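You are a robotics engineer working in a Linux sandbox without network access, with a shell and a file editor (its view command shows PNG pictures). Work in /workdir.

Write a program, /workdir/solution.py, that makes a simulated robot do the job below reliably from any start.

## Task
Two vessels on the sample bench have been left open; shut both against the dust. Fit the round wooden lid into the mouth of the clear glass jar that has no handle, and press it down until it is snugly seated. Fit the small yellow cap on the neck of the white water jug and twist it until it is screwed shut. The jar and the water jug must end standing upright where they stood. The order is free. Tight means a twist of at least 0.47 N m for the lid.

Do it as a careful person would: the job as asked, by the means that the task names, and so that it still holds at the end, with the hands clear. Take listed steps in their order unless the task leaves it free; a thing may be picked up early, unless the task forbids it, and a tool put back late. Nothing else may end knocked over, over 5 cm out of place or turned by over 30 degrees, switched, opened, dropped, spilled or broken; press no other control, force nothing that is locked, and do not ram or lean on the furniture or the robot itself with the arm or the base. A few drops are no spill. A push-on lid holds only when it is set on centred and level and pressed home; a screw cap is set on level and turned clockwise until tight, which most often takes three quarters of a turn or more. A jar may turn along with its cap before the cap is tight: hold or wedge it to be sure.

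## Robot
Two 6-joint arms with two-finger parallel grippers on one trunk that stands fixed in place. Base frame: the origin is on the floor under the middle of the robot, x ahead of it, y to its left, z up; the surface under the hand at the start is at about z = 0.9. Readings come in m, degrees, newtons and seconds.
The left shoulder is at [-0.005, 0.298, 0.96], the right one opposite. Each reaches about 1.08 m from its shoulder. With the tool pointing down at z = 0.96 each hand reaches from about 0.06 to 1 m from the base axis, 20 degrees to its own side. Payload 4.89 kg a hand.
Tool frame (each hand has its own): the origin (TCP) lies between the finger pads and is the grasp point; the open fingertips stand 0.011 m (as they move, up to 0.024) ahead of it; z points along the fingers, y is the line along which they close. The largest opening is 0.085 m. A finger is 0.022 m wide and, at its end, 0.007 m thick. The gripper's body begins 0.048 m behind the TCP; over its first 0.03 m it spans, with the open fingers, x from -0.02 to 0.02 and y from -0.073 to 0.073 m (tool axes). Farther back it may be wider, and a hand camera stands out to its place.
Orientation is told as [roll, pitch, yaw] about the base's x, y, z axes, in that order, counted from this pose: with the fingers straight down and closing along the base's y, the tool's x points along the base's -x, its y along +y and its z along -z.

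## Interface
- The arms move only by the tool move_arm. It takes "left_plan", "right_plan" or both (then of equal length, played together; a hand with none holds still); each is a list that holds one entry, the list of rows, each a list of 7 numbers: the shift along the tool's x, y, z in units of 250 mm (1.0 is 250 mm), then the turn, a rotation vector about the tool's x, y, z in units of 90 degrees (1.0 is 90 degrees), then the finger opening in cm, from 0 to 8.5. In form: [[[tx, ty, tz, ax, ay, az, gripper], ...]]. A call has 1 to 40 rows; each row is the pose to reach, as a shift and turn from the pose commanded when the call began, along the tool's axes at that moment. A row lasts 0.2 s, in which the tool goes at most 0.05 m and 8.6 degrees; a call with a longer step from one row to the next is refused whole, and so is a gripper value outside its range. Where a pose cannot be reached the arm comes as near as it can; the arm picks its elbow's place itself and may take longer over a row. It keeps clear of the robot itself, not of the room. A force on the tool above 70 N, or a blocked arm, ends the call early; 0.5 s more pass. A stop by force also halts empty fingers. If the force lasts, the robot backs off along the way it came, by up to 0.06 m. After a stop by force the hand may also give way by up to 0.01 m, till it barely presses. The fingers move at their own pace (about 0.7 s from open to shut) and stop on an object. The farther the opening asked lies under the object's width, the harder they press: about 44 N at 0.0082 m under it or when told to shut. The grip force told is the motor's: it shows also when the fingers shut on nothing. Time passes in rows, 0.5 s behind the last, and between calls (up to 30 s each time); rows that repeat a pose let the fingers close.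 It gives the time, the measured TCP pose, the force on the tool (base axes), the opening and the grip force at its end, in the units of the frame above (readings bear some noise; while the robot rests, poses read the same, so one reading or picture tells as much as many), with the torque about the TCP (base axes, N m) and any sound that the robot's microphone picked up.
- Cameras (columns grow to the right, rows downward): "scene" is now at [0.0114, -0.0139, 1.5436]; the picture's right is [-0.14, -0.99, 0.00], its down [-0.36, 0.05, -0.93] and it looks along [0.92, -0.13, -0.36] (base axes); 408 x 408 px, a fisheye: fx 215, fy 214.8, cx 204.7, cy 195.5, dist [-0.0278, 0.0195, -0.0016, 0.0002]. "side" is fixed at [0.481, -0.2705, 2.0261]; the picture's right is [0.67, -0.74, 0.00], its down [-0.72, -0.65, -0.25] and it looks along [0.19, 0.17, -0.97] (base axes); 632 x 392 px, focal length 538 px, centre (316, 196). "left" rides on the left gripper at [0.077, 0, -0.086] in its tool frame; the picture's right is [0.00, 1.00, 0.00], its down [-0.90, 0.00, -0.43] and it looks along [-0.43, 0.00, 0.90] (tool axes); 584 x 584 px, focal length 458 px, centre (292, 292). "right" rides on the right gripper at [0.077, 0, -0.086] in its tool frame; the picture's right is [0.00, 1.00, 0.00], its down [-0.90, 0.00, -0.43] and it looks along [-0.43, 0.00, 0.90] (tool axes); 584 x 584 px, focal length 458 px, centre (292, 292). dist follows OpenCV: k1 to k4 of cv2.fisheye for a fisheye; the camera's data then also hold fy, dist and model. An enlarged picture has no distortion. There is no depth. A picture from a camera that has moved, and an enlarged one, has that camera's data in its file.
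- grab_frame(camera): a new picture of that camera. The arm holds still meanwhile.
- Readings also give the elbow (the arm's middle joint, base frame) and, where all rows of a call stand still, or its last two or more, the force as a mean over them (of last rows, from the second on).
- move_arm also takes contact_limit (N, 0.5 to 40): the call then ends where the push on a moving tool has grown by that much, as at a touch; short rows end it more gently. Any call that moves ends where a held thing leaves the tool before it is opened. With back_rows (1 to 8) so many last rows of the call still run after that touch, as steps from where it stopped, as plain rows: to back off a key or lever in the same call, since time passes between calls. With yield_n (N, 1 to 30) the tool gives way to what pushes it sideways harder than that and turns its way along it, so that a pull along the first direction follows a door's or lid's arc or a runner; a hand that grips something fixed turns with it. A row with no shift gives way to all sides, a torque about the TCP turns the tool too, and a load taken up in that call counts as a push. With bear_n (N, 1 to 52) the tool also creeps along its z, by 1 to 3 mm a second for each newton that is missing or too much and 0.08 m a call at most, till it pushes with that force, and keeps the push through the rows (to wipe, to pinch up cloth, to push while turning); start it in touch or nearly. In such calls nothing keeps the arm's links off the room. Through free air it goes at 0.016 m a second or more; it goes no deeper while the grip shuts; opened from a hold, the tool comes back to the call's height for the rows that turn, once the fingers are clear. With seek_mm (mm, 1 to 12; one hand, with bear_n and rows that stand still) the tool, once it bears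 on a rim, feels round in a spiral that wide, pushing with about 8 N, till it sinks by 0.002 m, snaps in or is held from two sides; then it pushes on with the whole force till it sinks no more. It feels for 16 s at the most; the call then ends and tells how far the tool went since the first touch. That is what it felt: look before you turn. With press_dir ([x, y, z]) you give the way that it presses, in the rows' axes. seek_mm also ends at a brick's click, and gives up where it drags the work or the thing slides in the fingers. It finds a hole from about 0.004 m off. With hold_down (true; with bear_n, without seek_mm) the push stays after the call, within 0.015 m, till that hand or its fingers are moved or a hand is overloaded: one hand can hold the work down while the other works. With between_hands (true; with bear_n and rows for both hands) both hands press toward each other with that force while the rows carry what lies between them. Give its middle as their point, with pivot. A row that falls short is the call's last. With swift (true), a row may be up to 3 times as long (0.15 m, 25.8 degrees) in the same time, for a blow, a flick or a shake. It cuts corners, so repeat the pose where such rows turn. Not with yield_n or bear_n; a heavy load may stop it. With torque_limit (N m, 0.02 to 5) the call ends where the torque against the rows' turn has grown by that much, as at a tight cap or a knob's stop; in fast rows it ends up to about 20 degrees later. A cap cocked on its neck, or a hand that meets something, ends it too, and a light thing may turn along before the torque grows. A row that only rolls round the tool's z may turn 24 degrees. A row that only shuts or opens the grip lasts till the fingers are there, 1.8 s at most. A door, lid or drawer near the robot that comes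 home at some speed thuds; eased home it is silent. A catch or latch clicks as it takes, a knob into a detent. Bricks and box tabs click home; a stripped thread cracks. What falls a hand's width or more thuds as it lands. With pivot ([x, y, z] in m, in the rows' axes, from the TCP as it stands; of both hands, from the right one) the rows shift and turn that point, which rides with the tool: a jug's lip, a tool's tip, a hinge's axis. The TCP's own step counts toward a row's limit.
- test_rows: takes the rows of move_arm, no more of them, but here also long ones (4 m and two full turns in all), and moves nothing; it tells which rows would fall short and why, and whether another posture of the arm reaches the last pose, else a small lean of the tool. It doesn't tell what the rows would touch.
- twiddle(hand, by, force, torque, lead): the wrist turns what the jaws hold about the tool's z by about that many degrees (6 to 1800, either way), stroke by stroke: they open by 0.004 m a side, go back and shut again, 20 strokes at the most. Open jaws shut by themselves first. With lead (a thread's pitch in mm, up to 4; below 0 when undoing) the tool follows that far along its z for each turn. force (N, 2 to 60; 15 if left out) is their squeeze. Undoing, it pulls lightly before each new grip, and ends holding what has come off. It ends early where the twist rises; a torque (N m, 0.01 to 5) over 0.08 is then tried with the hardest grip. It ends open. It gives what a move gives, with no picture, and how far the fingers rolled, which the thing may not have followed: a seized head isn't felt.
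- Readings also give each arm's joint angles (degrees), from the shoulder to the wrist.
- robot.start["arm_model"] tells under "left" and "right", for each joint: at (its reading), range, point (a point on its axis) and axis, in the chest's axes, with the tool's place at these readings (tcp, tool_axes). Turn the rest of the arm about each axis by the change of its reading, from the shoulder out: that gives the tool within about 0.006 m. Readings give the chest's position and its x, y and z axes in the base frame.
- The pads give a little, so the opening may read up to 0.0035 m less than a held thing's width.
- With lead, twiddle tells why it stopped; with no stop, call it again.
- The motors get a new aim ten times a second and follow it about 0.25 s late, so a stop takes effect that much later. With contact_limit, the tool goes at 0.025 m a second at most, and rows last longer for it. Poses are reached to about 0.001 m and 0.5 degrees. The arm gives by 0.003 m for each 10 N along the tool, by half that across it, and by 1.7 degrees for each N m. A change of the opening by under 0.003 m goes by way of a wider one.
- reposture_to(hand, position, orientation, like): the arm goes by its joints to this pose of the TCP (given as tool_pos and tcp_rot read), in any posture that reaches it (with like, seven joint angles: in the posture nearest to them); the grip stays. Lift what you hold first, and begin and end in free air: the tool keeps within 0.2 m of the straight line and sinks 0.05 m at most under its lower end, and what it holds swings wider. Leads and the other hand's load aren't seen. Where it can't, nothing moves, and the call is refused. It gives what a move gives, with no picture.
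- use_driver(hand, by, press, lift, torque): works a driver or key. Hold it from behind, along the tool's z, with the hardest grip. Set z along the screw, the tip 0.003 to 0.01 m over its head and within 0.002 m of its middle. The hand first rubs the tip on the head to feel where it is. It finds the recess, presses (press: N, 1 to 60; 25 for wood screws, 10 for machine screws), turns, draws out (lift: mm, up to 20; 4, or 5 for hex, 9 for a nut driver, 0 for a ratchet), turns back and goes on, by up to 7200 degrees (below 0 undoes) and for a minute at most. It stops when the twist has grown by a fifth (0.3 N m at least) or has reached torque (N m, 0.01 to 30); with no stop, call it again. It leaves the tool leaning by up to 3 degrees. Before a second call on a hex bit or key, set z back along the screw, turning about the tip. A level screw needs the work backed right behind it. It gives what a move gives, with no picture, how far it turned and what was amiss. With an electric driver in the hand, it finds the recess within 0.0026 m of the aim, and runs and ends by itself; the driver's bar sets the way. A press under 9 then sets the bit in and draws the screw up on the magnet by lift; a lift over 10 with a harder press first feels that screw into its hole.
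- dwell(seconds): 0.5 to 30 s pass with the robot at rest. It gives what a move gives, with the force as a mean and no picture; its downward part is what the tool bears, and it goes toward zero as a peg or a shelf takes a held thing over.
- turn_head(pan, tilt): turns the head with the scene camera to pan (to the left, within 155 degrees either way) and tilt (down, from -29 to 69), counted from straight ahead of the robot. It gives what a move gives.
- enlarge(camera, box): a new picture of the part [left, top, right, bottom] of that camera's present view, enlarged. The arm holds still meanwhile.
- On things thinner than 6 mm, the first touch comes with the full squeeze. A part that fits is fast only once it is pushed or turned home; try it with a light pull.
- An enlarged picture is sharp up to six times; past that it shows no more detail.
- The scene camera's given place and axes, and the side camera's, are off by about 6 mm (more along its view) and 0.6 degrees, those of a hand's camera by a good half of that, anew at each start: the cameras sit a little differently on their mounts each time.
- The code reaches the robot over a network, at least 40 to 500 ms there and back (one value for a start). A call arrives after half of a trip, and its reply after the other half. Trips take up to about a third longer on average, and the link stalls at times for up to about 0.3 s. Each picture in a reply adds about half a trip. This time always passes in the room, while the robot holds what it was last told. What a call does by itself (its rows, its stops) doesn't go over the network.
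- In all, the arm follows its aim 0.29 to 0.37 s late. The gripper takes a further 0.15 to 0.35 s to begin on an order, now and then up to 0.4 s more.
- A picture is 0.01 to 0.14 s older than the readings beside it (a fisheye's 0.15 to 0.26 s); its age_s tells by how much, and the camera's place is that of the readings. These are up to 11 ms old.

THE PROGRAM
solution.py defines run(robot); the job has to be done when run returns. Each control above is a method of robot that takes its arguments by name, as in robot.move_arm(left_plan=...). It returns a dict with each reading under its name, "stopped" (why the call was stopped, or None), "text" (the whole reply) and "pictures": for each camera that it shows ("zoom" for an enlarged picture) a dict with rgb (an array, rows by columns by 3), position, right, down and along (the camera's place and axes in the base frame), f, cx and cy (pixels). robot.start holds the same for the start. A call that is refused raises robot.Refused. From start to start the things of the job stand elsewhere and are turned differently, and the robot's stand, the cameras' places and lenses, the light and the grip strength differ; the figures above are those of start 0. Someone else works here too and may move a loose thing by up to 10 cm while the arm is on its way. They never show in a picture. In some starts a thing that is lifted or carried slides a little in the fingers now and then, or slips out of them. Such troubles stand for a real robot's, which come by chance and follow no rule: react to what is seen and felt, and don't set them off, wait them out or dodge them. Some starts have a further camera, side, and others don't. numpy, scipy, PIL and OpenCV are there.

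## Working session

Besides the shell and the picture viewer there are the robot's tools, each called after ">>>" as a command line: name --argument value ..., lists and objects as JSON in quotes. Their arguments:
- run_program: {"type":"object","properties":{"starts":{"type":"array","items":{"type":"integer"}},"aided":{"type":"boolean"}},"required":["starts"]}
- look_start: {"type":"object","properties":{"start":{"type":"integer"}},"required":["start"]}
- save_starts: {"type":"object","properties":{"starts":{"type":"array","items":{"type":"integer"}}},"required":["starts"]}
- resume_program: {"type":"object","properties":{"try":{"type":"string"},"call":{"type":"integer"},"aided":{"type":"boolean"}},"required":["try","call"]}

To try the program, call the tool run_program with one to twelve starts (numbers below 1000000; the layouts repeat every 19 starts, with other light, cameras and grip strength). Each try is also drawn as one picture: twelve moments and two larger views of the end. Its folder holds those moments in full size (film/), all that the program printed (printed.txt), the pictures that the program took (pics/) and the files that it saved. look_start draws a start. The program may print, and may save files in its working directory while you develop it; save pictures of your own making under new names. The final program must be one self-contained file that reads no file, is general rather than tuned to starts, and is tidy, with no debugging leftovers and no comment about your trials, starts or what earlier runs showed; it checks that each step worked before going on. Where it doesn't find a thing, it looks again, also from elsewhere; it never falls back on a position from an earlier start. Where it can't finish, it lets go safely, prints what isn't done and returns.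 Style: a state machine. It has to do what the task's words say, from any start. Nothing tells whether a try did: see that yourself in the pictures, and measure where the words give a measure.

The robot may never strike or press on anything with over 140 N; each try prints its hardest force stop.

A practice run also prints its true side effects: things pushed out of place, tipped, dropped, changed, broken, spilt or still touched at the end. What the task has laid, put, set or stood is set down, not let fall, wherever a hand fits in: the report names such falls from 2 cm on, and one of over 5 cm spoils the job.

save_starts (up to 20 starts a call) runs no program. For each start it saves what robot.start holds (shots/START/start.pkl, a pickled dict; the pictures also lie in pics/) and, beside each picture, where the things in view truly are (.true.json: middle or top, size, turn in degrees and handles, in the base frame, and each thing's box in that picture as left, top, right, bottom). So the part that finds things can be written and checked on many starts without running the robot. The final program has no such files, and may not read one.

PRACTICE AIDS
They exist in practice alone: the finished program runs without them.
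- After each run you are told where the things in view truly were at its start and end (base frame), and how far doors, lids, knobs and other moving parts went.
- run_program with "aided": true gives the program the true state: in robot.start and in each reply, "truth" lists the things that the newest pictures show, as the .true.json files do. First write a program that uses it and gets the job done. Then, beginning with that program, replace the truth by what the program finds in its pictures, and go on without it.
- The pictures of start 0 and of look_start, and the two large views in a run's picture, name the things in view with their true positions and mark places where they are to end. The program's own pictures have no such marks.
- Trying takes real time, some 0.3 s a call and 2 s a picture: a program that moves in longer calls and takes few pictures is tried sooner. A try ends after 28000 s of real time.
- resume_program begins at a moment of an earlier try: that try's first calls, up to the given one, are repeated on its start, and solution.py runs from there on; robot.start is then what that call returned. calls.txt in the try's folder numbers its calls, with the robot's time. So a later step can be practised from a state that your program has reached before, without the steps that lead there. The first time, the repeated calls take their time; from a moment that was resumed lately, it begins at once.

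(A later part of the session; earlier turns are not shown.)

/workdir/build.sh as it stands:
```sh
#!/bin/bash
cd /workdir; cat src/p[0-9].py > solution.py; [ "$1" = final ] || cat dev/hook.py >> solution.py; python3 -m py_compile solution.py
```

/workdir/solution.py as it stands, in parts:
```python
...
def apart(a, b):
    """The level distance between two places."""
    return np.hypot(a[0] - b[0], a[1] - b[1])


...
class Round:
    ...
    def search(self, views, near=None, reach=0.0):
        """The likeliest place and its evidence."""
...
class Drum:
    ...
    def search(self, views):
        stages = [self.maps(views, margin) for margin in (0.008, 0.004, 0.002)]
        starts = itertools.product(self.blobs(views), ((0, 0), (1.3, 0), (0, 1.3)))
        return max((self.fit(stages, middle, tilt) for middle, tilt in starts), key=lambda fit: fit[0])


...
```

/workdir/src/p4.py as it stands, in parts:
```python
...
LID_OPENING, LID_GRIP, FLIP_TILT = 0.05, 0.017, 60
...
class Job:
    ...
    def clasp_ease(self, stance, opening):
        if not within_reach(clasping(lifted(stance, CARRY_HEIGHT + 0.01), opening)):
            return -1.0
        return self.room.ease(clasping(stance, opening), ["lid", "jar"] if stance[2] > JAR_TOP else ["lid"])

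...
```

```bash
cd /workdir && sed -n 1230,1650p solution.py
```

```text
            if self.spot("jar", JAR, views) > 0.006:
                clasp.carry(lifted(clasp.stance))
                return self.again(self.hover_lid, "the jar kept moving")
            self.room.places["jar"] = jar
        return self.seat_lid

    def seat_lid(self):
        """Lowers the lid in small steps; wherever it bears on the rim, it is moved away from that side."""
        arms, clasp, jar = self.arms, self.clasp, self.room.places["jar"]
        foot, axis = JAR_TOP + 0.003, clasp.stance[3]
        clasp.carry(stance_at(jar, foot + LID_GRIP, axis))
        aim = 2 * jar - np.mean([arms.pose(hand).place[:2] for hand in HANDS], axis=0)
        for _ in range(20):
            foot -= 0.0015
            clasp.carry(stance_at(aim, foot + LID_GRIP, axis))
            if clasp.load() > 3:
                if foot < LID_SEAT + 0.0045:
                    return self.release_lid
                torque = sum(arms.torque(hand, arms.pose(hand).local(at(aim, foot))) for hand in HANDS)
                side = np.cross(UP, torque)[:2]
                foot += 0.003
                clasp.carry(stance_at(aim, foot + LID_GRIP, axis))
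                aim = aim - 0.0015 * side / np.linalg.norm(side)
            if foot < LID_SEAT - 0.006 or apart(aim, jar) > 0.012:
                break
        raise Trouble("the lid did not go into the jar's mouth")

    def release_lid(self):
        self.room.places["lid"], self.lid_height = self.clasp.stance[:2], LID_SEAT + LID_GRIP
        self.clasp.release()
        self.clasp = None
        self.arms.rise(HANDS)
        return self.press_lid

    def press_lid(self):
        arms = self.arms
        hand, tips, (pose,) = self.over_lid(LID_SEAT, self.room.places["jar"])
        self.hover_alone(hand, pose)
        if self.spot("jar", lid_at(LID_SEAT), [arms.look(hand)]) > 0.007:
            return self.again(self.press_lid, "the jar kept moving")
        proud = self.touch_top(hand, pose)
        if proud < 0.003:
            for force in (15, 35, 35):
                arms.bear(hand, tips, force)
            proud = arms.pose(hand).place[2] - pose.place[2]
            arms.unload(hand)
        arms.rise([hand])
        if proud > 0.002:
            return self.again(self.fetch_lid, "the lid did not go home in the jar")
        self.done.add("lid")
        return self.next_task

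    def pinching(self, axis):
        """The stance that pinches the lid as it lies, and the hands' roll once they have brought it level."""
        up = self.lid_up
        slope = -np.degrees(np.arctan2(up @ heading(axis), max(up[2], 0.5)))
        roll = -np.degrees(np.arcsin(np.clip(up @ heading(axis + 90), -1, 1)))
        stance = stance_at(self.room.places["lid"], max(self.lid_height, BENCH + 0.012), axis, slope, np.clip(roll, -45, 45))
        return stance, stance[5] - roll

    def fits_lid(self, place):
        return (self.room.inland(place) > 0.045
                and self.room.clearance(at(place, BENCH + 0.02)[None], LID_RADIUS, ["lid"])[0] > 0.003)

    def lid_spots(self):
        """Places and axes at which the lid could be laid, the nearest first."""
        places = sorted(bench_grid(0.025).reshape(-1, 3), key=lambda place: apart(place, self.room.places["lid"]))
        return itertools.product(filter(self.fits_lid, places), CROSS_AXES)

    def landing(self, roll):
        """The nearest way to roll the lid over, if there is one."""
        ways = (rolling_over(place, axis, roll) for place, axis in self.lid_spots())
        return next((way for way in ways if all(self.fits_lid(stance) for stance in way[::6])
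                     and all(self.clasp_ease(stance, SHUT) > 0.1 for stance in way[::3])), None)

    def fetch_lid(self):
        """Pinches a lid that lies askew or hemmed in, and lays it flat at the nearest roomy place."""
        stances = [self.pinching(axis)[0] for axis in LID_AXES]
        eases = {stance[3]: self.clasp_ease(stance, SHUT) - abs(stance[4]) / 40 - abs(stance[3] - 90) / 1000
                 for stance in stances if abs(stance[4]) < 8}
        axis = max(eases, key=eases.get)
        if self.clasp_ease(self.pinching(axis)[0], SHUT) < 0:
            return self.again(self.slide_lid, "there is no room for both hands at the lid")
        if not self.hands_over_lid(self.pinching(axis)[0], SHUT):
            return self.again(self.judge_lid, "the lid kept moving")
        stance, roll = self.pinching(axis)
        rests = (stance_at(place, BENCH + LID_GRIP, axis, 0, roll) for place, axis in self.lid_spots())
        rest = next((rest for rest in rests if apart(rest, stance) > 0.05 and self.clasp_ease(rest, LID_OPENING) > 0.5), None)
        if rest is None:
            raise Trouble("there is no clear place for the lid")
        self.clasp = Clasp(self.arms, stance, SHUT)
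        self.clasp.close()
        self.clasp.rest = rest
        self.clasp.carry(lifted(stance, max(CARRY_HEIGHT, stance[2] + 0.045)))
        self.clasp.carry(stance_at(stance, self.clasp.stance[2], axis, 0, roll))
        return self.note("the lid lay askew")

    def flip_lid(self):
        """Pinches the upturned lid with the hands rolled one way, rolls them the other way, and lets it roll over."""
        for roll, sense in itertools.product((30, 45, 15, 0), (1, -1)):
            starts = [stance_at(self.room.places["lid"], BENCH + 0.014, axis, 0, -sense * roll) for axis in LID_AXES]
            start = max(starts, key=lambda stance: self.clasp_ease(stance, SHUT) - abs(stance[3] - 90) / 1000)
            way = self.clasp_ease(start, SHUT) > 0.1 and self.landing(sense * (FLIP_TILT - roll))
            if way:
                break
        else:
            return self.fetch_lid
        if not self.hands_over_lid(start, SHUT):
            return self.again(self.judge_lid, "the lid kept moving")
        start[:2] = self.room.places["lid"]
        clasp = self.clasp = Clasp(self.arms, start, SHUT)
        clasp.close()
        clasp.rest = start
        for stance in (start, way[0]):
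            clasp.carry(lifted(stance, CARRY_HEIGHT + 0.03))
        clasp.lower(way[0])
        sunk = way[0][2] - clasp.stance[2]
        for stance in way:
            sunk += np.clip(0.00018 * ((14 if stance[2] > BENCH + 0.04 else 5) - clasp.load()), -0.002, 0.002)
            clasp.carry(lifted(stance, max(stance[2] - sunk, BENCH + 0.008)), step=0.004)
        clasp.rest = None
        return self.note("the lid lay upside down")

    # ------------------------------------------------------------ the cap

    def swing(self, pose_at):
        """The widest run of yaws, from high to low, over which the right hand fits at the jug."""
        middle = round(Arm.bearing("right", self.room.places["jug"]))
        runs = [[]]
        for yaw in range(middle + 55, middle - 56, -5):
            pose = pose_at(yaw)
            if within_reach({"right": pose.shifted(0.045 * UP)}) and self.room.ease({"right": pose}, ["jug", "cap"]) > 0:
                runs[-1].append(yaw)
            else:
                runs.append([])
        widest = max(runs, key=len) or [middle]
        return widest[0], widest[-1]

    def cap_swing(self, lean):
        return self.swing(lambda yaw: around_cap(self.room.places["jug"], CAP_SEAT, yaw, lean))

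    def suits_jug(self, lean):
        return all(np.subtract(*self.cap_swing(lean + slid)) >= 20 for slid in (-6, 6))

    def check_grip(self):
        if abs(self.arms.pose("right").opening - 2 * CAP_RADIUS) > 0.004:
            self.resting_place = None
            raise Trouble("the cap is not in the fingers")

    def close_on_cap(self):
        self.arms.set_opening(["right"], SHUT)
        self.check_grip()
        self.grip_force = self.arms.readings["right_grip_force"]

    def set_cap_down(self):
        """Brings the cap to its resting place, lowers it till it touches, and opens the hand."""
        arms, pose, self.resting_place = self.arms, self.resting_place, None
        now = arms.aim["right"]
        if apart(now.place, pose.place) > 0.015 or abs(now.angles[2] - pose.angles[2]) > 10:
            height = max(TRAVEL_HEIGHT - 0.025, now.place[2])
            arms.move({"right": now.raised(height)}, {"right": pose.raised(height)}, step=0.02)
        if not arms.move({"right": pose.shifted(0.012 * UP)}, contact_limit=6):
            arms.touch({"right": pose.shifted(-0.004 * UP)})
        arms.set_opening(["right"], CAP_OPENING)

    def judge_cap(self):
        """Chooses the next step by how the cap lies."""
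        if apart(self.room.places["cap"], self.room.places["jug"]) < 0.004 and self.cap_foot < CAP_SEAT + 0.007:
            return self.run_cap_down
        self.arms.travel({"left": REST["left"]})
        if self.cap_foot > BENCH and self.cap_axis[2] < 0.6:
            return self.lay_cap_flat
        return self.reach_for_cap

    def cap_ease(self, pose):
        if not within_reach({"right": pose.raised(TRAVEL_HEIGHT)}):
            return -1.0
        return self.room.ease({"right": pose}, ["cap", "jug"] if pose.place[2] > MOUTH_TOP else ["cap"])

    def reach_for_cap(self):
        arms, places, foot = self.arms, self.room.places, self.cap_foot
        arms.travel({"right": looking_at("right", at(places["cap"], foot), Arm.bearing("right", places["cap"]), 0.38)})
        view = arms.look("right")
        if self.spot("cap", cap_at(foot), [view]) > 0.03:
            return self.again(self.reach_for_cap, "the cap kept moving")
        self.upside_down = upside_down(view, at(places["cap"], foot))
        merits = {}
        for lean in (22, 28, 34, 40, 12, 0, -15):
            merit = 0.9 * self.suits_jug(lean) - abs(lean - 22) / 80
            for yaw in range(-110, 170, 5):
                ease = self.cap_ease(around_cap(places["cap"], foot, yaw, lean))
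                if ease > -0.3:
                    merits[yaw, lean] = merit + ease - abs(yaw - 20) / 1000
        if not merits:
            raise Trouble("there is no room for the hand at the cap")
        self.yaw, self.lean = max(merits, key=merits.get)
        return self.grasp_cap

    def grasp_cap(self):
        arms, cap = self.arms, self.room.places["cap"]
        pose = around_cap(cap, self.cap_foot, self.yaw, self.lean)
        arms.travel({"right": pose.raised(TRAVEL_HEIGHT)})
        arms.go({"right": pose.shifted(0.05 * UP)}, contact_limit=4)
        if not self.still_there("cap", cap_at(self.cap_foot), [arms.look("right")]):
            return self.again(self.reach_for_cap, "the cap kept moving")
        self.lower_round_cap(pose)
        self.grip = Grip(arms.look("right"), at(cap, self.cap_foot))
        self.resting_place, self.neck_confirmed = arms.aim["right"], False
        if self.upside_down or self.cap_foot > BENCH or not self.suits_jug(self.lean):
            return self.again(self.park_cap, "the cap could not be taken the right way up")
        return self.hover_cap

    def lower_round_cap(self, pose):
        self.arms.go({"right": pose.shifted(0.026 * UP)}, contact_limit=4)
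        self.arms.go({"right": pose}, step=0.003, contact_limit=4)
        self.close_on_cap()

    def parking(self):
        """The nearest place, and a yaw, at which the hand can lean either way over the cap."""
        room, cap = self.room, self.room.places["cap"]
        options = []
        for place in cap + box(*[np.linspace(-0.3, 0.3, 21)] * 2, (0,))[:, :2]:
            if room.inland(place) > 0.06 and room.clearance(at(place, BENCH + 0.03)[None], 0.05, ["cap"])[0] > 0:
                for yaw in range(-60, 130, 20):
                    ease = min(self.cap_ease(around_cap(place, BENCH, yaw, lean)) for lean in (*TIPPING_LEANS, -10))
                    if ease > 0:
                        options.append((ease - 2 * apart(place, cap), place, yaw))
        if not options:
            raise Trouble("there is no clear place for the cap")
        return max(options, key=lambda option: option[0])[1:]

    def park_cap(self):
        place, self.yaw = self.parking()
        if apart(place, self.room.places["cap"]) > 0.015 or self.cap_foot > BENCH:
            self.resting_place = self.grip.holding(place, BENCH, self.yaw)
            self.room.places["cap"] = place
        self.set_cap_down()
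        if self.cap_foot > BENCH:
            return self.note("the cap lay on top of something")
        return self.turn_cap_over if self.upside_down else self.reach_for_cap

    def lay_cap_flat(self):
        """Takes a cap that lies on its side across its round, and lays it down a quarter turn on."""
        arms = self.arms
        cap = self.find_cap(self.look_closely(at(self.room.places["cap"], BENCH + CAP_RADIUS)))
        if cap is None:
            raise Trouble("the cap was not seen near its place")
        self.room.places["cap"] = cap
        if self.cap_axis[2] > 0.6:
            return self.reach_for_cap
        facing = np.degrees(np.arctan2(self.cap_axis[1], self.cap_axis[0]))
        options = [(around_tipped_cap(cap, facing + half + aside, lean), lean, abs(aside) / 100)
                   for half, aside, lean in itertools.product((-180, 0, 180), (0, -12, 12), TIPPING_LEANS)]
        pose, lean, _ = max(options, key=lambda option: self.cap_ease(option[0]) - option[2])
        if self.cap_ease(pose) < -0.3:
            raise Trouble("there is no room for the hand at the cap")
        place, yaw = self.parking()
        arms.travel({"right": pose.raised(TRAVEL_HEIGHT)})
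        self.lower_round_cap(pose)
        self.resting_place = around_cap(place, BENCH, yaw, lean, SHUT)
        arms.rise(["right"], BENCH + 0.07)
        return self.note("the cap lay on its side")

    def turn_cap_over(self):
        """Tips the cap onto its side, takes it afresh, and tips it on by another quarter turn."""
        arms, places = self.arms, self.room.places
        arms.travel({"right": looking_at("right", at(places["cap"], BENCH), self.yaw, 0.38)})
        if self.spot("cap", cap_at(BENCH), [arms.look("right")]) > 0.015:
            return self.reach_for_cap
        flat = [around_cap(places["cap"], BENCH, self.yaw, lean) for lean in TIPPING_LEANS]
        tipped = [around_tipped_cap(places["cap"], self.yaw, lean) for lean in TIPPING_LEANS]
        arms.travel({"right": flat[0].raised(TRAVEL_HEIGHT)})
        arms.go({"right": flat[0].shifted(0.03 * UP)}, contact_limit=4)
        for start, end in ((flat[0], tipped[0]), (tipped[1], flat[1])):
            arms.go({"right": start}, step=0.004, contact_limit=6)
            self.close_on_cap()
            self.resting_place = end.opened(SHUT)
            arms.go(*({"right": pose.shifted(0.018 * UP).opened(SHUT)} for pose in (start, end)), step=0.01)
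            self.check_grip()
            self.set_cap_down()
        return self.reach_for_cap

    def look_past_cap(self):
        self.check_grip()
        view = self.arms.look("right")
        self.grip.follow(view)
        return view

    def hover_cap(self):
        arms, places = self.arms, self.room.places
        arms.rise(["right"])
        self.look_past_cap()
        first, last = self.cap_swing(self.grip.lean)
        if first == last:
            raise Trouble("the cap cannot be held level over the jug")
        arms.travel({"right": self.grip.holding(places["jug"], NECK_TOP + 0.045, (first + last) / 2)})
        if self.still_there("jug", MOUTH, [self.look_past_cap()]) or self.neck_confirmed:
            return self.set_cap
        return self.again(self.look_for_neck, "the jug kept moving")

    def look_for_neck(self):
        views = self.look_closely(at(self.room.places["jug"], MOUTH_TOP - 0.02), holding=True)
        self.neck_confirmed = self.spot("jug", MOUTH, views) < 0.005
        return self.hover_cap

    def set_cap(self):
        arms, places = self.arms, self.room.places

        def foot():
            return arms.pose("right").point(self.grip.foot)

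        pose = self.grip.holding(places["jug"], CAP_SEAT, arms.aim["right"].angles[2])
        touched = (arms.move({"right": pose.shifted(0.04 * UP)}, {"right": pose.shifted(0.025 * UP)}, contact_limit=4)
                   or arms.touch({"right": pose.shifted(-0.008 * UP)}))
        if touched and foot()[2] > CAP_SEAT + 0.009:
            arms.feel_in("right")
        self.check_grip()
        if not touched or abs(foot()[2] - CAP_SEAT - 0.002) > 0.007:
            return self.again(self.look_for_neck, "the cap did not go over the jug's neck")
        places["jug"] = places["cap"] = foot()[:2]
        self.resting_place = None
        arms.set_opening(["right"], CAP_OPENING)
        return self.run_cap_down

    def over_jug(self, pose):
        """Holds the hand a little above a pose at the cap on the jug; tells whether the cap is still there."""
        arms, above = self.arms, pose.shifted(0.04 * UP).opened(CAP_OPENING)
        if apart(arms.aim["right"].place, pose.place) > 0.03:
            self.hover_alone("right", pose)
        else:
            arms.rise(["right"], above.place[2])
        arms.go({"right": above})
        views = [arms.look("right")]
        return self.still_there("jug", cap_at(CAP_SEAT), views) or self.spot("jug", cap_at(CAP_SEAT), views) < 0.008

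    def run_cap_down(self):
        """Turns the cap in the grip, stroke by stroke, till it is snug; bearing down keeps the jug from turning."""
        arms, places = self.arms, self.room.places
        lean = max((22, 28, 34, 40), key=lambda lean: np.subtract(*self.cap_swing(lean)) - lean)
        first, last = self.cap_swing(lean)
        if first - last < 30:
            raise Trouble("the jug is out of the hand's reach")
        if not self.over_jug(around_cap(places["jug"], CAP_SEAT, first, lean)):
            return self.again(self.run_cap_down, "the jug kept moving")
        pose = around_cap(places["jug"], CAP_SEAT, first, lean)
        pivot = pose.local(at(places["jug"], CAP_SEAT))
        self.lower_round_cap(pose)
        for _ in range(800 // (first - last)):
            snug = self.stroke(pivot, first - last)
            self.check_grip()
            arms.unload("right")
            places["jug"] = arms.pose("right").point(pivot)[:2]
            arms.set_opening(["right"], CAP_OPENING)
            if snug:
                return self.tighten_cap
            arms.go(*({"right": around_cap(places["jug"], CAP_SEAT, yaw, lean)} for yaw in range(last, first + 1, 5)))
            self.close_on_cap()
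        raise Trouble("the cap turned without drawing tight")

    def stroke(self, pivot, swing):
        """Turns the gripped cap through this swing, in finer steps where it drags; tells whether it came snug."""
        self.arms.bear("right", pivot, RUN_DOWN_FORCE)
        twist = SNUG
        while swing > 0 and twist <= SNUG:
            turn = min(15 if twist < 0.6 * SNUG else 6, swing)
            self.arms.bear("right", pivot, RUN_DOWN_FORCE, turn)
            twist, swing = self.arms.torque("right", pivot)[2], swing - turn
        return twist > SNUG

    def tighten_cap(self):
        """Presses both fingertips on the cap's top, which also pins the jug, and turns till the twist is there.
        A steep hand gives the most twist; a leaning one, used on every third go, is less apt to splay."""
        arms, places = self.arms, self.room.places

        def on_top(yaw, lean):
            opening = TWIST_OPENING - 0.165 * np.cos(np.radians(lean)) / self.grip_force
            return Pose.putting(lowest_edge(opening, lean), at(places["jug"], CAP_SEAT + CAP_HEIGHT), yaw, lean, opening)

        leans = (32, 40, 20) if len(self.best_twists) % 3 == 2 else (20, 30, 40)
        swings = {lean: self.swing(lambda yaw: on_top(yaw, lean)) for lean in leans}
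        lean = max(swings, key=lambda lean: min(np.subtract(*swings[lean]), 35))
        first, last = swings[lean]
        first = min(first, max(Arm.bearing("right", places["jug"]) + 25, last + 50))
        if not self.over_jug(on_top(first, lean)):
            return self.again(self.tighten_cap, "the jug kept moving")
        pose = on_top(first, lean)
        if abs(self.touch_top("right", pose)) > 0.006:
            raise Trouble("the cap does not sit on the jug's neck")
        tips = lowest_edge(pose.opening, lean)
        middle = arms.pose("right").point(tips)
        pressing, twists = [(force, 0) for force in (25, 48, TWIST_FORCE, TWIST_FORCE)], []
        for force, turn in pressing + [(TWIST_FORCE, 5)] * int((first - last) / 5):
            twist = self.twist(tips, middle, force, turn)
            twists.append(twist if turn else 0.0)
            splaying = (arms.readings["right_grip_force"] > 0.62 * self.grip_force
                        or arms.pose("right").opening > TWIST_OPENING + 0.004)
            if splaying or twists[-1] > TIGHT + 0.07 or max(twists) > max(twists[-1], 0.4):
                break
        arms.unload("right")
        arms.rise(["right"], pose.place[2] + 0.04)
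        self.best_twists.append(max(twists))
        if max(self.best_twists) < max(TIGHT - 0.015 * (len(self.best_twists) - 1), 0.5):
            return self.again(self.tighten_cap if splaying or max(twists) > SNUG else self.run_cap_down,
                              f"its twist came to only {max(self.best_twists):.2f} N m")
        self.done.add("cap")
        return self.next_task

    def twist(self, tips, middle, force, turn):
        """One step of pressing and turning, with the fingertips kept level and across the cap; gives the twist."""
        arms = self.arms
        pose = arms.pose("right")
        across = heading(pose.angles[2] + 90)
        shift = ((arms.force("right") - force * UP) * (0.0002, 0.0002, 0.0005)
                 + 0.6 * ((middle - pose.point(tips)) @ across) * across)
        if arms.adjust("right", tips, shift, (-0.7 * pose.angles[0], 0, -turn), rate=3, rest=0 if turn else 2):
            raise Trouble("the hand was stopped while it pressed on the cap")
        return arms.torque("right", tips)[2]


def run(robot):
    Job(robot).run()
```

```bash
cd /workdir && cp -r src bak/src_v5 && python3 - <<'E'
s=open('src/p4.py').read()
old="""        rest = next((rest for rest in rests if apart(rest, stance) > 0.05 and self.clasp_ease(rest, LID_OPENING) > 0.5), None)
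"""
new="""        roomy = (rest for rest in rests if apart(rest, stance) > 0.05 and self.clasp_ease(rest, LID_OPENING) > 0.5)
        rest = next(roomy, None)
"""
assert old in s
open('src/p4.py','w').write(s.replace(old,new))
E
./build.sh final && awk 'length>125{print FILENAME": "FNR": "length}' solution.py; python3 - <<'E'
import ast,re,collections
src=open('/workdir/solution.py').read()
t=ast.parse(src)
loads=collections.Counter(); stores=collections.Counter(); defs=[]
for n in ast.walk(t):
    if isinstance(n,ast.Name): (loads if isinstance(n.ctx,ast.Load) else stores)[n.id]+=1
    if isinstance(n,ast.Attribute): (loads if isinstance(n.ctx,ast.Load) else stores)[n.attr]+=1
    if isinstance(n,(ast.FunctionDef,ast.ClassDef)): defs.append(n.name)
print('unused stores',[k for k in stores if not loads[k]])
print('unused defs',[d for d in defs if not loads[d] and not d.startswith('__')])
for f in ast.walk(t):
    if isinstance(f,ast.FunctionDef):
        l={n.id for n in ast.walk(f) if isinstance(n,ast.Name) and isinstance(n.ctx,ast.Load)}
        s={n.id for n in ast.walk(f) if isinstance(n,ast.Name) and isinstance(n.ctx,ast.Store)}|{a.arg for a in f.args.args}
        u=s-l-{'_','self'}
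        if u: print(f.name,u)
print([l for l in src.splitlines() if re.search(r'open\(|truth|print\(|import ',l)])
E
cat dev/hook.py | head -60; md5sum solution.py
```

```text
unused stores ['_']
unused defs []
outline {'view'}
['import itertools', 'import cv2', 'import numpy as np', 'from scipy import ndimage', 'from scipy.optimize import least_squares', 'from scipy.spatial.transform import Rotation', '            print(f"The {vessel} is shut." if task in self.done else']


# ---- development hook
import pickle as _pk, traceback as _tb, time as _time, functools as _ft
_LOG=open('log.txt','w'); _DATA=[]; _T={}
np.set_printoptions(precision=4,suppress=True,linewidth=200)
def _log(*a): print(*a,file=_LOG,flush=True)
def _say(*a): print(*a,end=' '); _log(*a)
def _truth(r):
    o={}
    for t in r.get('truth') or []:
        n={'sample jar':'jar','deionised water jug':'jug'}.get(t['name'],t['name'])
        if n=='lid' and t['size'][0]<0.06: n='cap'
        if n in ('jar','jug','lid','cap'): o[n]=t
    return o
class _R:
    def __init__(s,r): s._r=r; s.start=r.start; s.Refused=r.Refused; s.last=r.start; s.n=0; _T.update(_truth(r.start))
    def __getattr__(s,k):
        def f(**kw):
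            r=getattr(s._r,k)(**kw); s.n+=1
            if k=='grab_frame':
                h=kw['camera']; p=dict(r['pictures'][h]); p['jpg']=cv2.imencode('.png',p.pop('rgb'))[1]; l=s.last; t=_truth(r); _T.update(t)
                _DATA.append(dict(tag=str(s.n),state=_T.get('state'),cam=h,pic=p,truth=r.get('truth') or [],pos=l[h+'_tool_pos'],rot=l[h+'_tcp_rot'],w=l[h+'_width'],all={x:l[x] for x in l if x.endswith(('_pos','_rot','_width'))}))
                _log('  #%d look'%s.n,h,*['%s %s y%s t%s'%(n,x['centre'],x['yaw'],x['tilt']) for n,x in t.items()])
            elif 'left_tool_pos' in r:
                s.last=r; ex=[l[:110] for l in r['text'].split('\n') if not l.startswith(('clock','left_','right_','left joints','right joints','chest','head'))]
                _log('  #%d t%.0f'%(s.n,r['clock']),*['%s %s %s F%s T%s w%s g%s'%(h[0].upper(),r[h+'_tool_pos'],r[h+'_tcp_rot'],r[h+'_contact_force'],r[h+'_ft_torque'],r[h+'_width'],r[h+'_grip_force']) for h in HANDS if h+'_plan' in kw],ex or '')
                for l in ex:
                    if 'heard' in l: _say('<#%d'%s.n,l[7:]+'>')
            return r
        return f
def _wrap(cls,name,after):
    f=getattr(cls,name)
    @_ft.wraps(f)
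    def g(self,*a,**k):
        r=f(self,*a,**k); after(self,a,r); return r
    setattr(cls,name,g)
_QUIET=('find_things','judge_lid','judge_cap','reach_for_lid','hover_lid','release_lid','reach_for_cap','hover_cap','retire','let_go','press_lid')
def _state(name):
    f=getattr(Job,name)
    def g(self):
        _T['state']=name; _log('==',name,'#%d'%self.arms.robot.n); name in _QUIET or print(name+'#%d'%self.arms.robot.n,end=' ')
        return f(self)
    setattr(Job,name,g)
for _n,_f in list(vars(Job).items()):
    if callable(_f) and _f.__code__.co_argcount==1 and _n not in ('run','open_tasks','squeeze','check_grip','look_past_cap','next_task','set_cap_down','lid_spots','parking','close_on_cap','find_jug'): _state(_n)
def _e(n,p): return np.round((p[:2]-_T[n]['centre'][:2])*1000,1) if n in _T else np.round(p,4)
_wrap(Job,'spot',lambda s,a,r:_log('   spot',a[0],'moved %.1f'%(r*1000),'err',_e(a[0],s.room.places[a[0]])))
_wrap(Round,'search',lambda s,a,r:_log('   search',s.colour.__name__,'%.3f'%s.heights[0],r[0],'%.2f'%r[1]))
_wrap(Drum,'search',lambda s,a,r:_log('   drum',s.colour.__name__,'%.2f'%r[0],r[1],'tilt %.1f dir %.0f'%(np.degrees(np.arccos(min(r[2][2],1))),np.degrees(np.arctan2(r[2][1],r[2][0])))))
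_wrap(Clasp,'move',lambda s,a,r:_log('   clasp',s.stance,'sq %.1f sh %.1f'%s.push(),'gap %.1f skew %.1f'%(s.gap*1000,s.skew*1000)))
_wrap(Job,'note',lambda s,a,r:_say('\nTROUBLE',a[0]))
_wrap(Job,'again',lambda s,a,r:_say('\nAGAIN',a[1]))
_wrap(Job,'touch_top',lambda s,a,r:_say('(top %.1f)'%(r*1000)))
_wrap(Arms,'feel_in',lambda s,a,r:_say('(seek)'))
_wrap(Grip,'__init__',lambda s,a,r:_log('   grip',s.foot*1000,s.lean,s.seen))
def _gf(s,a,r):
    c=a[0].pose.point(s.foot)+0.011*UP
    _log('   follow',s.foot*1000,'%.1f'%s.lean,'err',(c-_T['cap']['centre'])*1000 if 'cap' in _T else '')
_wrap(Grip,'follow',_gf)
ac19e941ac83abb99d154eb002804441  solution.py
```

>>> run_program --starts '[4001,4002,4003,4004,4005,4006,4007,4008,4009,4010]'

```text
start 4001: the program ran to its end; ended at 269 s after 132 calls; force stops 0; side effects: none; picture: runs/069_start4001/film.png
truly, at the start (base frame, m): sample jar middle [0.481, 0.103, 0.982], turned 56.0 degrees; deionised water jug middle [0.859, -0.244, 0.999], turned 159.0 degrees; lid middle [0.53, 0.26, 0.913], turned 90.0 degrees; lid middle [0.49, -0.1, 0.911], turned 90.0 degrees
truly, at the end (base frame, m): sample jar middle [0.481, 0.104, 0.982], turned 57.0 degrees; deionised water jug middle [0.86, -0.244, 0.999], turned 155.0 degrees; lid middle [0.481, 0.103, 1.068], turned 93.0 degrees; sponge middle [0.49, 0.4, 0.916]; measuring jug middle [0.65, -0.32, 0.972], turned -70.0 degrees
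truly, parts that move: sample scale tare button slides from 0 (shut) to 2 (open) mm: -0 at the start, -0 to -0 on the way, -0 at the end; analyser hood turns from 0 (shut) to 95 (open) degrees: -0 at the start, -0 to -0 on the way, -0 at the end; bottom left reference sample cabinet drawer slides from 0 (shut) to 125 (open) mm: 0 at the start, 0 to 0 on the way, 0 at the end; left sample bench drawer slides from 0 (shut) to 415 (open) mm: 0 at the start, 0 to 0 on the way, 0 at the end; right sample bench drawer slides from 0 (shut) to 415 (open) mm: 0 at the start, 0 to 0 on the way, 0 at the end
The jar is shut.
The jug is shut.

start 4002: the program ran to its end; ended at 289 s after 140 calls; force stops 0; side effects: none; picture: runs/069_start4002/film.png
truly, at the start (base frame, m): sample jar middle [0.482, -0.007, 0.982], turned 51.0 degrees; deionised water jug middle [0.667, -0.23, 0.999], turned -39.0 degrees; lid middle [0.48, 0.16, 0.913], turned 90.0 degrees; sponge middle [0.44, 0.3, 0.916]; sample scale tare button middle [0.616, 0.31, 0.964], slid to -0.0 (shut 0.0, open 0.002); lid middle [0.44, -0.2, 0.911], turned 90.0 degrees; measuring jug middle [0.567, -0.42, 0.972], turned -70.0 degrees
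truly, at the end (base frame, m): sample jar middle [0.483, -0.007, 0.982], turned 52.0 degrees; deionised water jug middle [0.667, -0.229, 0.999], turned -43.0 degrees; sponge middle [0.44, 0.3, 0.916]; measuring jug middle [0.567, -0.42, 0.972], turned -70.0 degrees; lid middle [0.667, -0.229, 1.091], turned -174.0 degrees; lid middle [0.483, -0.007, 1.068], turned 84.0 degrees
truly, parts that move: sample scale tare button slides from 0 (shut) to 2 (open) mm: -0 at the start, -0 to -0 on the way, -0 at the end; left sample bench drawer slides from 0 (shut) to 415 (open) mm: 0 at the start, 0 to 0 on the way, 0 at the end; right sample bench drawer slides from 0 (shut) to 415 (open) mm: 0 at the start, 0 to 0 on the way, 0 at the end; spray bottle trigger turns from 0 (shut) to 20 (open) degrees: -0 at the start, -0 to -0 on the way, -0 at the end
The jar is shut.
The jug is shut.

start 4003: the program ran to its end; ended at 296 s after 145 calls; force stops 0; side effects: none; picture: runs/069_start4003/film.png
truly, at the start (base frame, m): sample jar middle [0.543, 0.073, 0.982], turned 147.0 degrees; deionised water jug middle [0.47, -0.256, 0.999], turned 149.0 degrees; lid middle [0.53, 0.21, 0.913], turned 90.0 degrees; sponge middle [0.49, 0.35, 0.916]; sample scale tare button middle [0.666, 0.36, 0.964], slid to -0.0 (shut 0.0, open 0.002); rubber stamp middle [0.73, 0.048, 0.939], turned -90.0 degrees; lid middle [0.49, -0.15, 0.911], turned 90.0 degrees; ink pad middle [0.71, -0.092, 0.908], turned -90.0 degrees
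truly, at the end (base frame, m): sample jar middle [0.543, 0.073, 0.982], turned 147.0 degrees; deionised water jug middle [0.471, -0.255, 0.999], turned 144.0 degrees; lid middle [0.471, -0.255, 1.091], turned -67.0 degrees; measuring jug middle [0.53, -0.452, 0.972], turned -70.0 degrees; sponge middle [0.49, 0.35, 0.916]; lid middle [0.543, 0.073, 1.068], turned 90.0 degrees; sample scale tare button middle [0.666, 0.36, 0.964], slid to -0.0 (shut 0.0, open 0.002)
truly, parts that move: sample scale tare button slides from 0 (shut) to 2 (open) mm: -0 at the start, -0 to -0 on the way, -0 at the end; spray bottle trigger turns from 0 (shut) to 20 (open) degrees: -0 at the start, -0 to -0 on the way, -0 at the end; left sample bench drawer slides from 0 (shut) to 415 (open) mm: 0 at the start, 0 to 0 on the way, 0 at the end; right sample bench drawer slides from 0 (shut) to 415 (open) mm: 0 at the start, 0 to 0 on the way, 0 at the end
The jar is shut.
The jug is shut.

start 4004: the program ran to its end; ended at 301 s after 134 calls; force stops 0; side effects: none; picture: runs/069_start4004/film.png
truly, at the start (base frame, m): sample jar middle [0.438, -0.007, 0.982], turned 67.0 degrees; deionised water jug middle [0.898, -0.27, 0.999], turned 42.0 degrees; lid middle [0.53, 0.16, 0.913], turned 90.0 degrees; sponge middle [0.49, 0.3, 0.916]; lid middle [0.49, -0.2, 0.911], turned 90.0 degrees
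truly, at the end (base frame, m): sample jar middle [0.438, -0.007, 0.982], turned 67.0 degrees; deionised water jug middle [0.899, -0.272, 0.999], turned 46.0 degrees; measuring jug middle [0.53, -0.491, 0.972], turned -70.0 degrees; sponge middle [0.49, 0.3, 0.916]; lid middle [0.439, -0.007, 1.068], turned 90.0 degrees
truly, parts that move: sample scale tare button slides from 0 (shut) to 2 (open) mm: -0 at the start, -0 to -0 on the way, -0 at the end; spray bottle trigger turns from 0 (shut) to 20 (open) degrees: -0 at the start, -0 to -0 on the way, -0 at the end; left sample bench drawer slides from 0 (shut) to 415 (open) mm: 0 at the start, 0 to 0 on the way, 0 at the end; right sample bench drawer slides from 0 (shut) to 415 (open) mm: 0 at the start, 0 to 0 on the way, 0 at the end
The jar is shut.
The jug is shut.

start 4005: the program ran to its end; ended at 326 s after 138 calls; force stops 0; side effects: none; picture: runs/069_start4005/film.png
truly, at the start (base frame, m): sample jar middle [0.479, -0.012, 0.982], turned -13.0 degrees; deionised water jug middle [0.82, -0.3, 0.999], turned -91.0 degrees; measuring jug middle [0.53, -0.451, 0.972], turned -70.0 degrees; lid middle [0.53, 0.16, 0.913], turned 90.0 degrees; lid middle [0.49, -0.2, 0.911], turned 90.0 degrees; sponge middle [0.49, 0.3, 0.916]; rubber stamp middle [0.73, 0.05, 0.939], turned -90.0 degrees; sample scale tare button middle [0.666, 0.31, 0.964], slid to -0.0 (shut 0.0, open 0.002)
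truly, at the end (base frame, m): sample jar middle [0.459, -0.06, 0.982], turned -15.0 degrees; deionised water jug middle [0.818, -0.3, 0.999], turned -96.0 degrees; measuring jug middle [0.53, -0.451, 0.972], turned -70.0 degrees; sponge middle [0.49, 0.3, 0.916]; lid middle [0.459, -0.06, 1.068], turned 86.0 degrees; sample scale tare button middle [0.666, 0.31, 0.964], slid to -0.0 (shut 0.0, open 0.002)
truly, parts that move: sample scale tare button slides from 0 (shut) to 2 (open) mm: -0 at the start, -0 to -0 on the way, -0 at the end; left sample bench drawer slides from 0 (shut) to 415 (open) mm: 0 at the start, 0 to 0 on the way, 0 at the end; right sample bench drawer slides from 0 (shut) to 415 (open) mm: 0 at the start, 0 to 0 on the way, 0 at the end
The jar is shut.
The jug is shut.

start 4006: the program ran to its end; ended at 360 s after 172 calls; force stops 0; side effects: none; picture: runs/069_start4006/film.png
truly, at the start (base frame, m): sample jar middle [0.548, 0.027, 0.982], turned -52.0 degrees; deionised water jug middle [0.828, -0.25, 0.999], turned -127.0 degrees; lid middle [0.53, 0.21, 0.913], turned 90.0 degrees; sponge middle [0.49, 0.35, 0.916]; sample scale tare button middle [0.666, 0.36, 0.964], slid to -0.0 (shut 0.0, open 0.002); lid middle [0.49, -0.15, 0.911], turned 90.0 degrees; rubber stamp middle [0.73, 0.083, 0.939], turned -90.0 degrees
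truly, at the end (base frame, m): sample jar middle [0.548, 0.027, 0.982], turned -52.0 degrees; deionised water jug middle [0.827, -0.25, 0.999], turned -132.0 degrees; measuring jug middle [0.53, -0.418, 0.972], turned -70.0 degrees; sponge middle [0.49, 0.35, 0.916]; sample scale tare button middle [0.666, 0.36, 0.964], slid to -0.0 (shut 0.0, open 0.002); lid middle [0.548, 0.027, 1.068], turned 92.0 degrees
truly, parts that move: sample scale tare button slides from 0 (shut) to 2 (open) mm: -0 at the start, -0 to -0 on the way, -0 at the end; left sample bench drawer slides from 0 (shut) to 415 (open) mm: 0 at the start, 0 to 0 on the way, 0 at the end; right sample bench drawer slides from 0 (shut) to 415 (open) mm: 0 at the start, 0 to 0 on the way, 0 at the end
The jar is shut.
The jug is shut.

start 4007: the program ran to its end; ended at 334 s after 135 calls; force stops 0; side effects: none; picture: runs/069_start4007/film.png
truly, at the start (base frame, m): sample jar middle [0.494, 0.049, 0.982], turned -61.0 degrees; deionised water jug middle [0.778, -0.177, 0.999], turned -100.0 degrees; lid middle [0.48, 0.21, 0.913], turned 90.0 degrees; measuring jug middle [0.48, -0.336, 0.972], turned -70.0 degrees; lid middle [0.44, -0.15, 0.911], turned 90.0 degrees; sponge middle [0.44, 0.35, 0.916]
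truly, at the end (base frame, m): sample jar middle [0.494, 0.049, 0.982], turned -61.0 degrees; deionised water jug middle [0.777, -0.176, 0.999], turned -107.0 degrees; measuring jug middle [0.48, -0.336, 0.972], turned -70.0 degrees; sponge middle [0.44, 0.35, 0.916]; lid middle [0.494, 0.049, 1.068], turned 92.0 degrees
truly, parts that move: sample scale tare button slides from 0 (shut) to 2 (open) mm: -0 at the start, -0 to -0 on the way, -0 at the end; spray bottle trigger turns from 0 (shut) to 20 (open) degrees: -0 at the start, -0 to -0 on the way, -0 at the end; left sample bench drawer slides from 0 (shut) to 415 (open) mm: 0 at the start, 0 to 0 on the way, 0 at the end; right sample bench drawer slides from 0 (shut) to 415 (open) mm: 0 at the start, 0 to 0 on the way, 0 at the end
The jar is shut.
The jug is shut.

start 4008: the program ran to its end; ended at 350 s after 171 calls; force stops 0; side effects: none; picture: runs/069_start4008/film.png
truly, at the start (base frame, m): sample jar middle [0.425, 0.024, 0.982], turned -165.0 degrees; deionised water jug middle [0.77, -0.303, 0.999], turned -115.0 degrees; measuring jug middle [0.48, -0.326, 0.972], turned -70.0 degrees; lid middle [0.44, -0.15, 0.911], turned 90.0 degrees; lid middle [0.48, 0.21, 0.913], turned 90.0 degrees; sponge middle [0.44, 0.35, 0.916]; ink pad middle [0.66, 0.034, 0.908], turned -90.0 degrees; rubber stamp middle [0.68, 0.174, 0.939], turned -90.0 degrees
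truly, at the end (base frame, m): sample jar middle [0.425, 0.024, 0.982], turned -165.0 degrees; deionised water jug middle [0.769, -0.303, 0.999], turned -120.0 degrees; measuring jug middle [0.48, -0.326, 0.972], turned -70.0 degrees; sponge middle [0.44, 0.35, 0.916]; sample scale tare button middle [0.616, 0.36, 0.964], slid to -0.0 (shut 0.0, open 0.002); lid middle [0.425, 0.024, 1.068], turned 90.0 degrees; lid middle [0.769, -0.303, 1.091], turned -125.0 degrees
truly, parts that move: sample scale tare button slides from 0 (shut) to 2 (open) mm: -0 at the start, -0 to -0 on the way, -0 at the end; spray bottle trigger turns from 0 (shut) to 20 (open) degrees: -0 at the start, -0 to -0 on the way, -0 at the end; bottom left reference sample cabinet drawer slides from 0 (shut) to 125 (open) mm: 0 at the start, 0 to 0 on the way, 0 at the end; left sample bench drawer slides from 0 (shut) to 415 (open) mm: 0 at the start, 0 to 0 on the way, 0 at the end; right sample bench drawer slides from 0 (shut) to 415 (open) mm: 0 at the start, 0 to 0 on the way, 0 at the end; analyser hood turns from 0 (shut) to 95 (open) degrees: -0 at the start, -0 to -0 on the way, -0 at the end
The jar is shut.
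The jug is shut.

start 4009: the program ran to its end; ended at 340 s after 139 calls; force stops 0; side effects: none; picture: runs/069_start4009/film.png
truly, at the start (base frame, m): sample jar middle [0.599, 0.01, 0.982], turned 109.0 degrees; deionised water jug middle [0.853, -0.358, 0.999], turned -86.0 degrees; lid middle [0.58, 0.16, 0.913], turned 90.0 degrees; sponge middle [0.54, 0.3, 0.916]; lid middle [0.54, -0.2, 0.911], turned 90.0 degrees
truly, at the end (base frame, m): sample jar middle [0.599, 0.01, 0.982], turned 109.0 degrees; deionised water jug middle [0.852, -0.358, 0.999], turned -90.0 degrees; sponge middle [0.54, 0.3, 0.916]; measuring jug middle [0.624, -0.419, 0.972], turned -70.0 degrees
truly, parts that move: sample scale tare button slides from 0 (shut) to 2 (open) mm: -0 at the start, -0 to -0 on the way, -0 at the end; bottom left reference sample cabinet drawer slides from 0 (shut) to 125 (open) mm: 0 at the start, 0 to 0 on the way, 0 at the end; analyser hood turns from 0 (shut) to 95 (open) degrees: -0 at the start, -0 to -0 on the way, -0 at the end; left sample bench drawer slides from 0 (shut) to 415 (open) mm: 0 at the start, 0 to 0 on the way, 0 at the end; right sample bench drawer slides from 0 (shut) to 415 (open) mm: 0 at the start, 0 to 0 on the way, 0 at the end
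The jar is shut.
The jug is shut.

start 4010: the program ran to its end; ended at 328 s after 162 calls; force stops 0; side effects: none; picture: runs/069_start4010/film.png
truly, at the start (base frame, m): sample jar middle [0.444, 0.032, 0.982], turned 60.0 degrees; deionised water jug middle [0.825, -0.086, 0.999], turned 74.0 degrees; lid middle [0.53, 0.26, 0.913], turned 90.0 degrees; sponge middle [0.49, 0.4, 0.916]; sample scale tare button middle [0.666, 0.41, 0.964], slid to -0.0 (shut 0.0, open 0.002); lid middle [0.49, -0.1, 0.911], turned 90.0 degrees; measuring jug middle [0.494, -0.32, 0.972], turned -70.0 degrees; rubber stamp middle [0.694, 0.18, 0.939], turned -90.0 degrees; ink pad middle [0.674, 0.04, 0.908], turned -90.0 degrees
truly, at the end (base frame, m): sample jar middle [0.444, 0.032, 0.982], turned 60.0 degrees; deionised water jug middle [0.825, -0.085, 0.999], turned 69.0 degrees; measuring jug middle [0.494, -0.32, 0.972], turned -70.0 degrees; sponge middle [0.49, 0.4, 0.916]; lid middle [0.444, 0.032, 1.067], turned 95.0 degrees
truly, parts that move: sample scale tare button slides from 0 (shut) to 2 (open) mm: -0 at the start, -0 to -0 on the way, -0 at the end; analyser hood turns from 0 (shut) to 95 (open) degrees: -0 at the start, -0 to -0 on the way, -0 at the end; spray bottle trigger turns from 0 (shut) to 20 (open) degrees: -0 at the start, -0 to -0 on the way, -0 at the end; left sample bench drawer slides from 0 (shut) to 415 (open) mm: 0 at the start, 0 to 0 on the way, 0 at the end; right sample bench drawer slides from 0 (shut) to 415 (open) mm: 0 at the start, 0 to 0 on the way, 0 at the end
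The jar is shut.
The jug is shut.
```

```bash
cd /workdir && ls runs/069_start4009 runs/069_start4009/film; python3 -c "
from PIL import Image
print(Image.open('runs/069_start4009/film.png').size)"; head -c 1500 runs/069_start4009/calls.txt; ls runs/069_start4009/pics | head -50 | tr '\n' ' '
```

```text
runs/069_start4009:
calls.txt
film
film.png
pics
printed.txt
solution.py

runs/069_start4009/film:
00_0s.png
01_31s.png
02_60s.png
03_81s.png
04_97s.png
05_117s.png
06_143s.png
07_171s.png
08_208s.png
09_245s.png
10_291s.png
11_340s.png
(1280, 1000)
1 2.5 s move_arm
2 2.8 s grab_frame
3 3.3 s grab_frame
4 6.9 s move_arm
5 7.3 s grab_frame
6 7.8 s grab_frame
7 13.4 s move_arm
8 13.7 s grab_frame
9 14.2 s grab_frame
10 30.9 s move_arm
11 35.6 s move_arm
12 36.0 s grab_frame
13 39.0 s move_arm
14 39.3 s grab_frame
15 49.7 s move_arm
16 51.2 s move_arm
17 51.5 s grab_frame
18 52.0 s grab_frame
19 59.8 s move_arm
20 60.1 s grab_frame
21 60.6 s grab_frame
22 63.9 s move_arm
23 66.3 s move_arm
24 68.9 s move_arm
25 70.9 s move_arm
26 72.9 s move_arm
27 74.8 s move_arm
28 80.5 s move_arm
29 85.5 s move_arm
30 85.8 s grab_frame
31 86.3 s grab_frame
32 88.8 s move_arm
33 89.1 s grab_frame
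34 89.6 s grab_frame
35 91.8 s move_arm
36 93.6 s move_arm
37 95.4 s move_arm
38 97.2 s move_arm
39 99.0 s move_arm
40 101.5 s move_arm
41 103.7 s move_arm
42 105.5 s move_arm
43 111.3 s move_arm
44 112.7 s move_arm
45 113.0 s grab_frame
46 113.5 s grab_frame
47 117.2 s move_arm
48 117.5 s grab_frame
49 118.0 s grab_frame
50 123.6 s move_arm
51 124.0 s grab_frame
52 124.5 s grab_frame
53 134.6 s move_arm
54 139.3 s move_arm
55 139.6 s grab_frame
56 142.6 s move_arm
57 143.0 s grab_frame
58 148.9 s move_arm
59 152.1 s move_arm
60 152.5 s grab_frame
61 155.6 s move_arm
62 159.1 s move_arm
63 161.1 s move_arm
64 163.3 s move_arm
65 165.1 s move_arm
66 167.3 s move_arm
67 169.3 s move_arm
68 170.9 s move_arm
69 174.3 s move_arm
70 176.8 s move_arm
71 177.1 s grab_frame
72 183.7 s move_arm
73 192.4 s move_arm
74 192.7 s grab_frame
75 194.9 s move_arm
000_left.json 000_left.png 000_right.json 000_right.png 000_scene.json 000_scene.png 000_side.json 000_side.png 002_left.json 002_left.png 003_right.json 003_right.png 006_left.json 006_left.png 007_right.json 007_right.png 010_left.json 010_left.png 011_right.json 011_right.png 015_right.json 015_right.png 018_right.json 018_right.png 022_left.json 022_left.png 023_right.json 023_right.png 026_left.json 026_left.png 027_right.json 027_right.png 039_left.json 039_left.png 041_right.json 041_right.png 043_left.json 043_left.png 044_right.json 044_right.png 059_left.json 059_left.png 060_right.json 060_right.png 063_left.json 063_left.png 064_right.json 064_right.png 067_left.json 067_left.png 
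```

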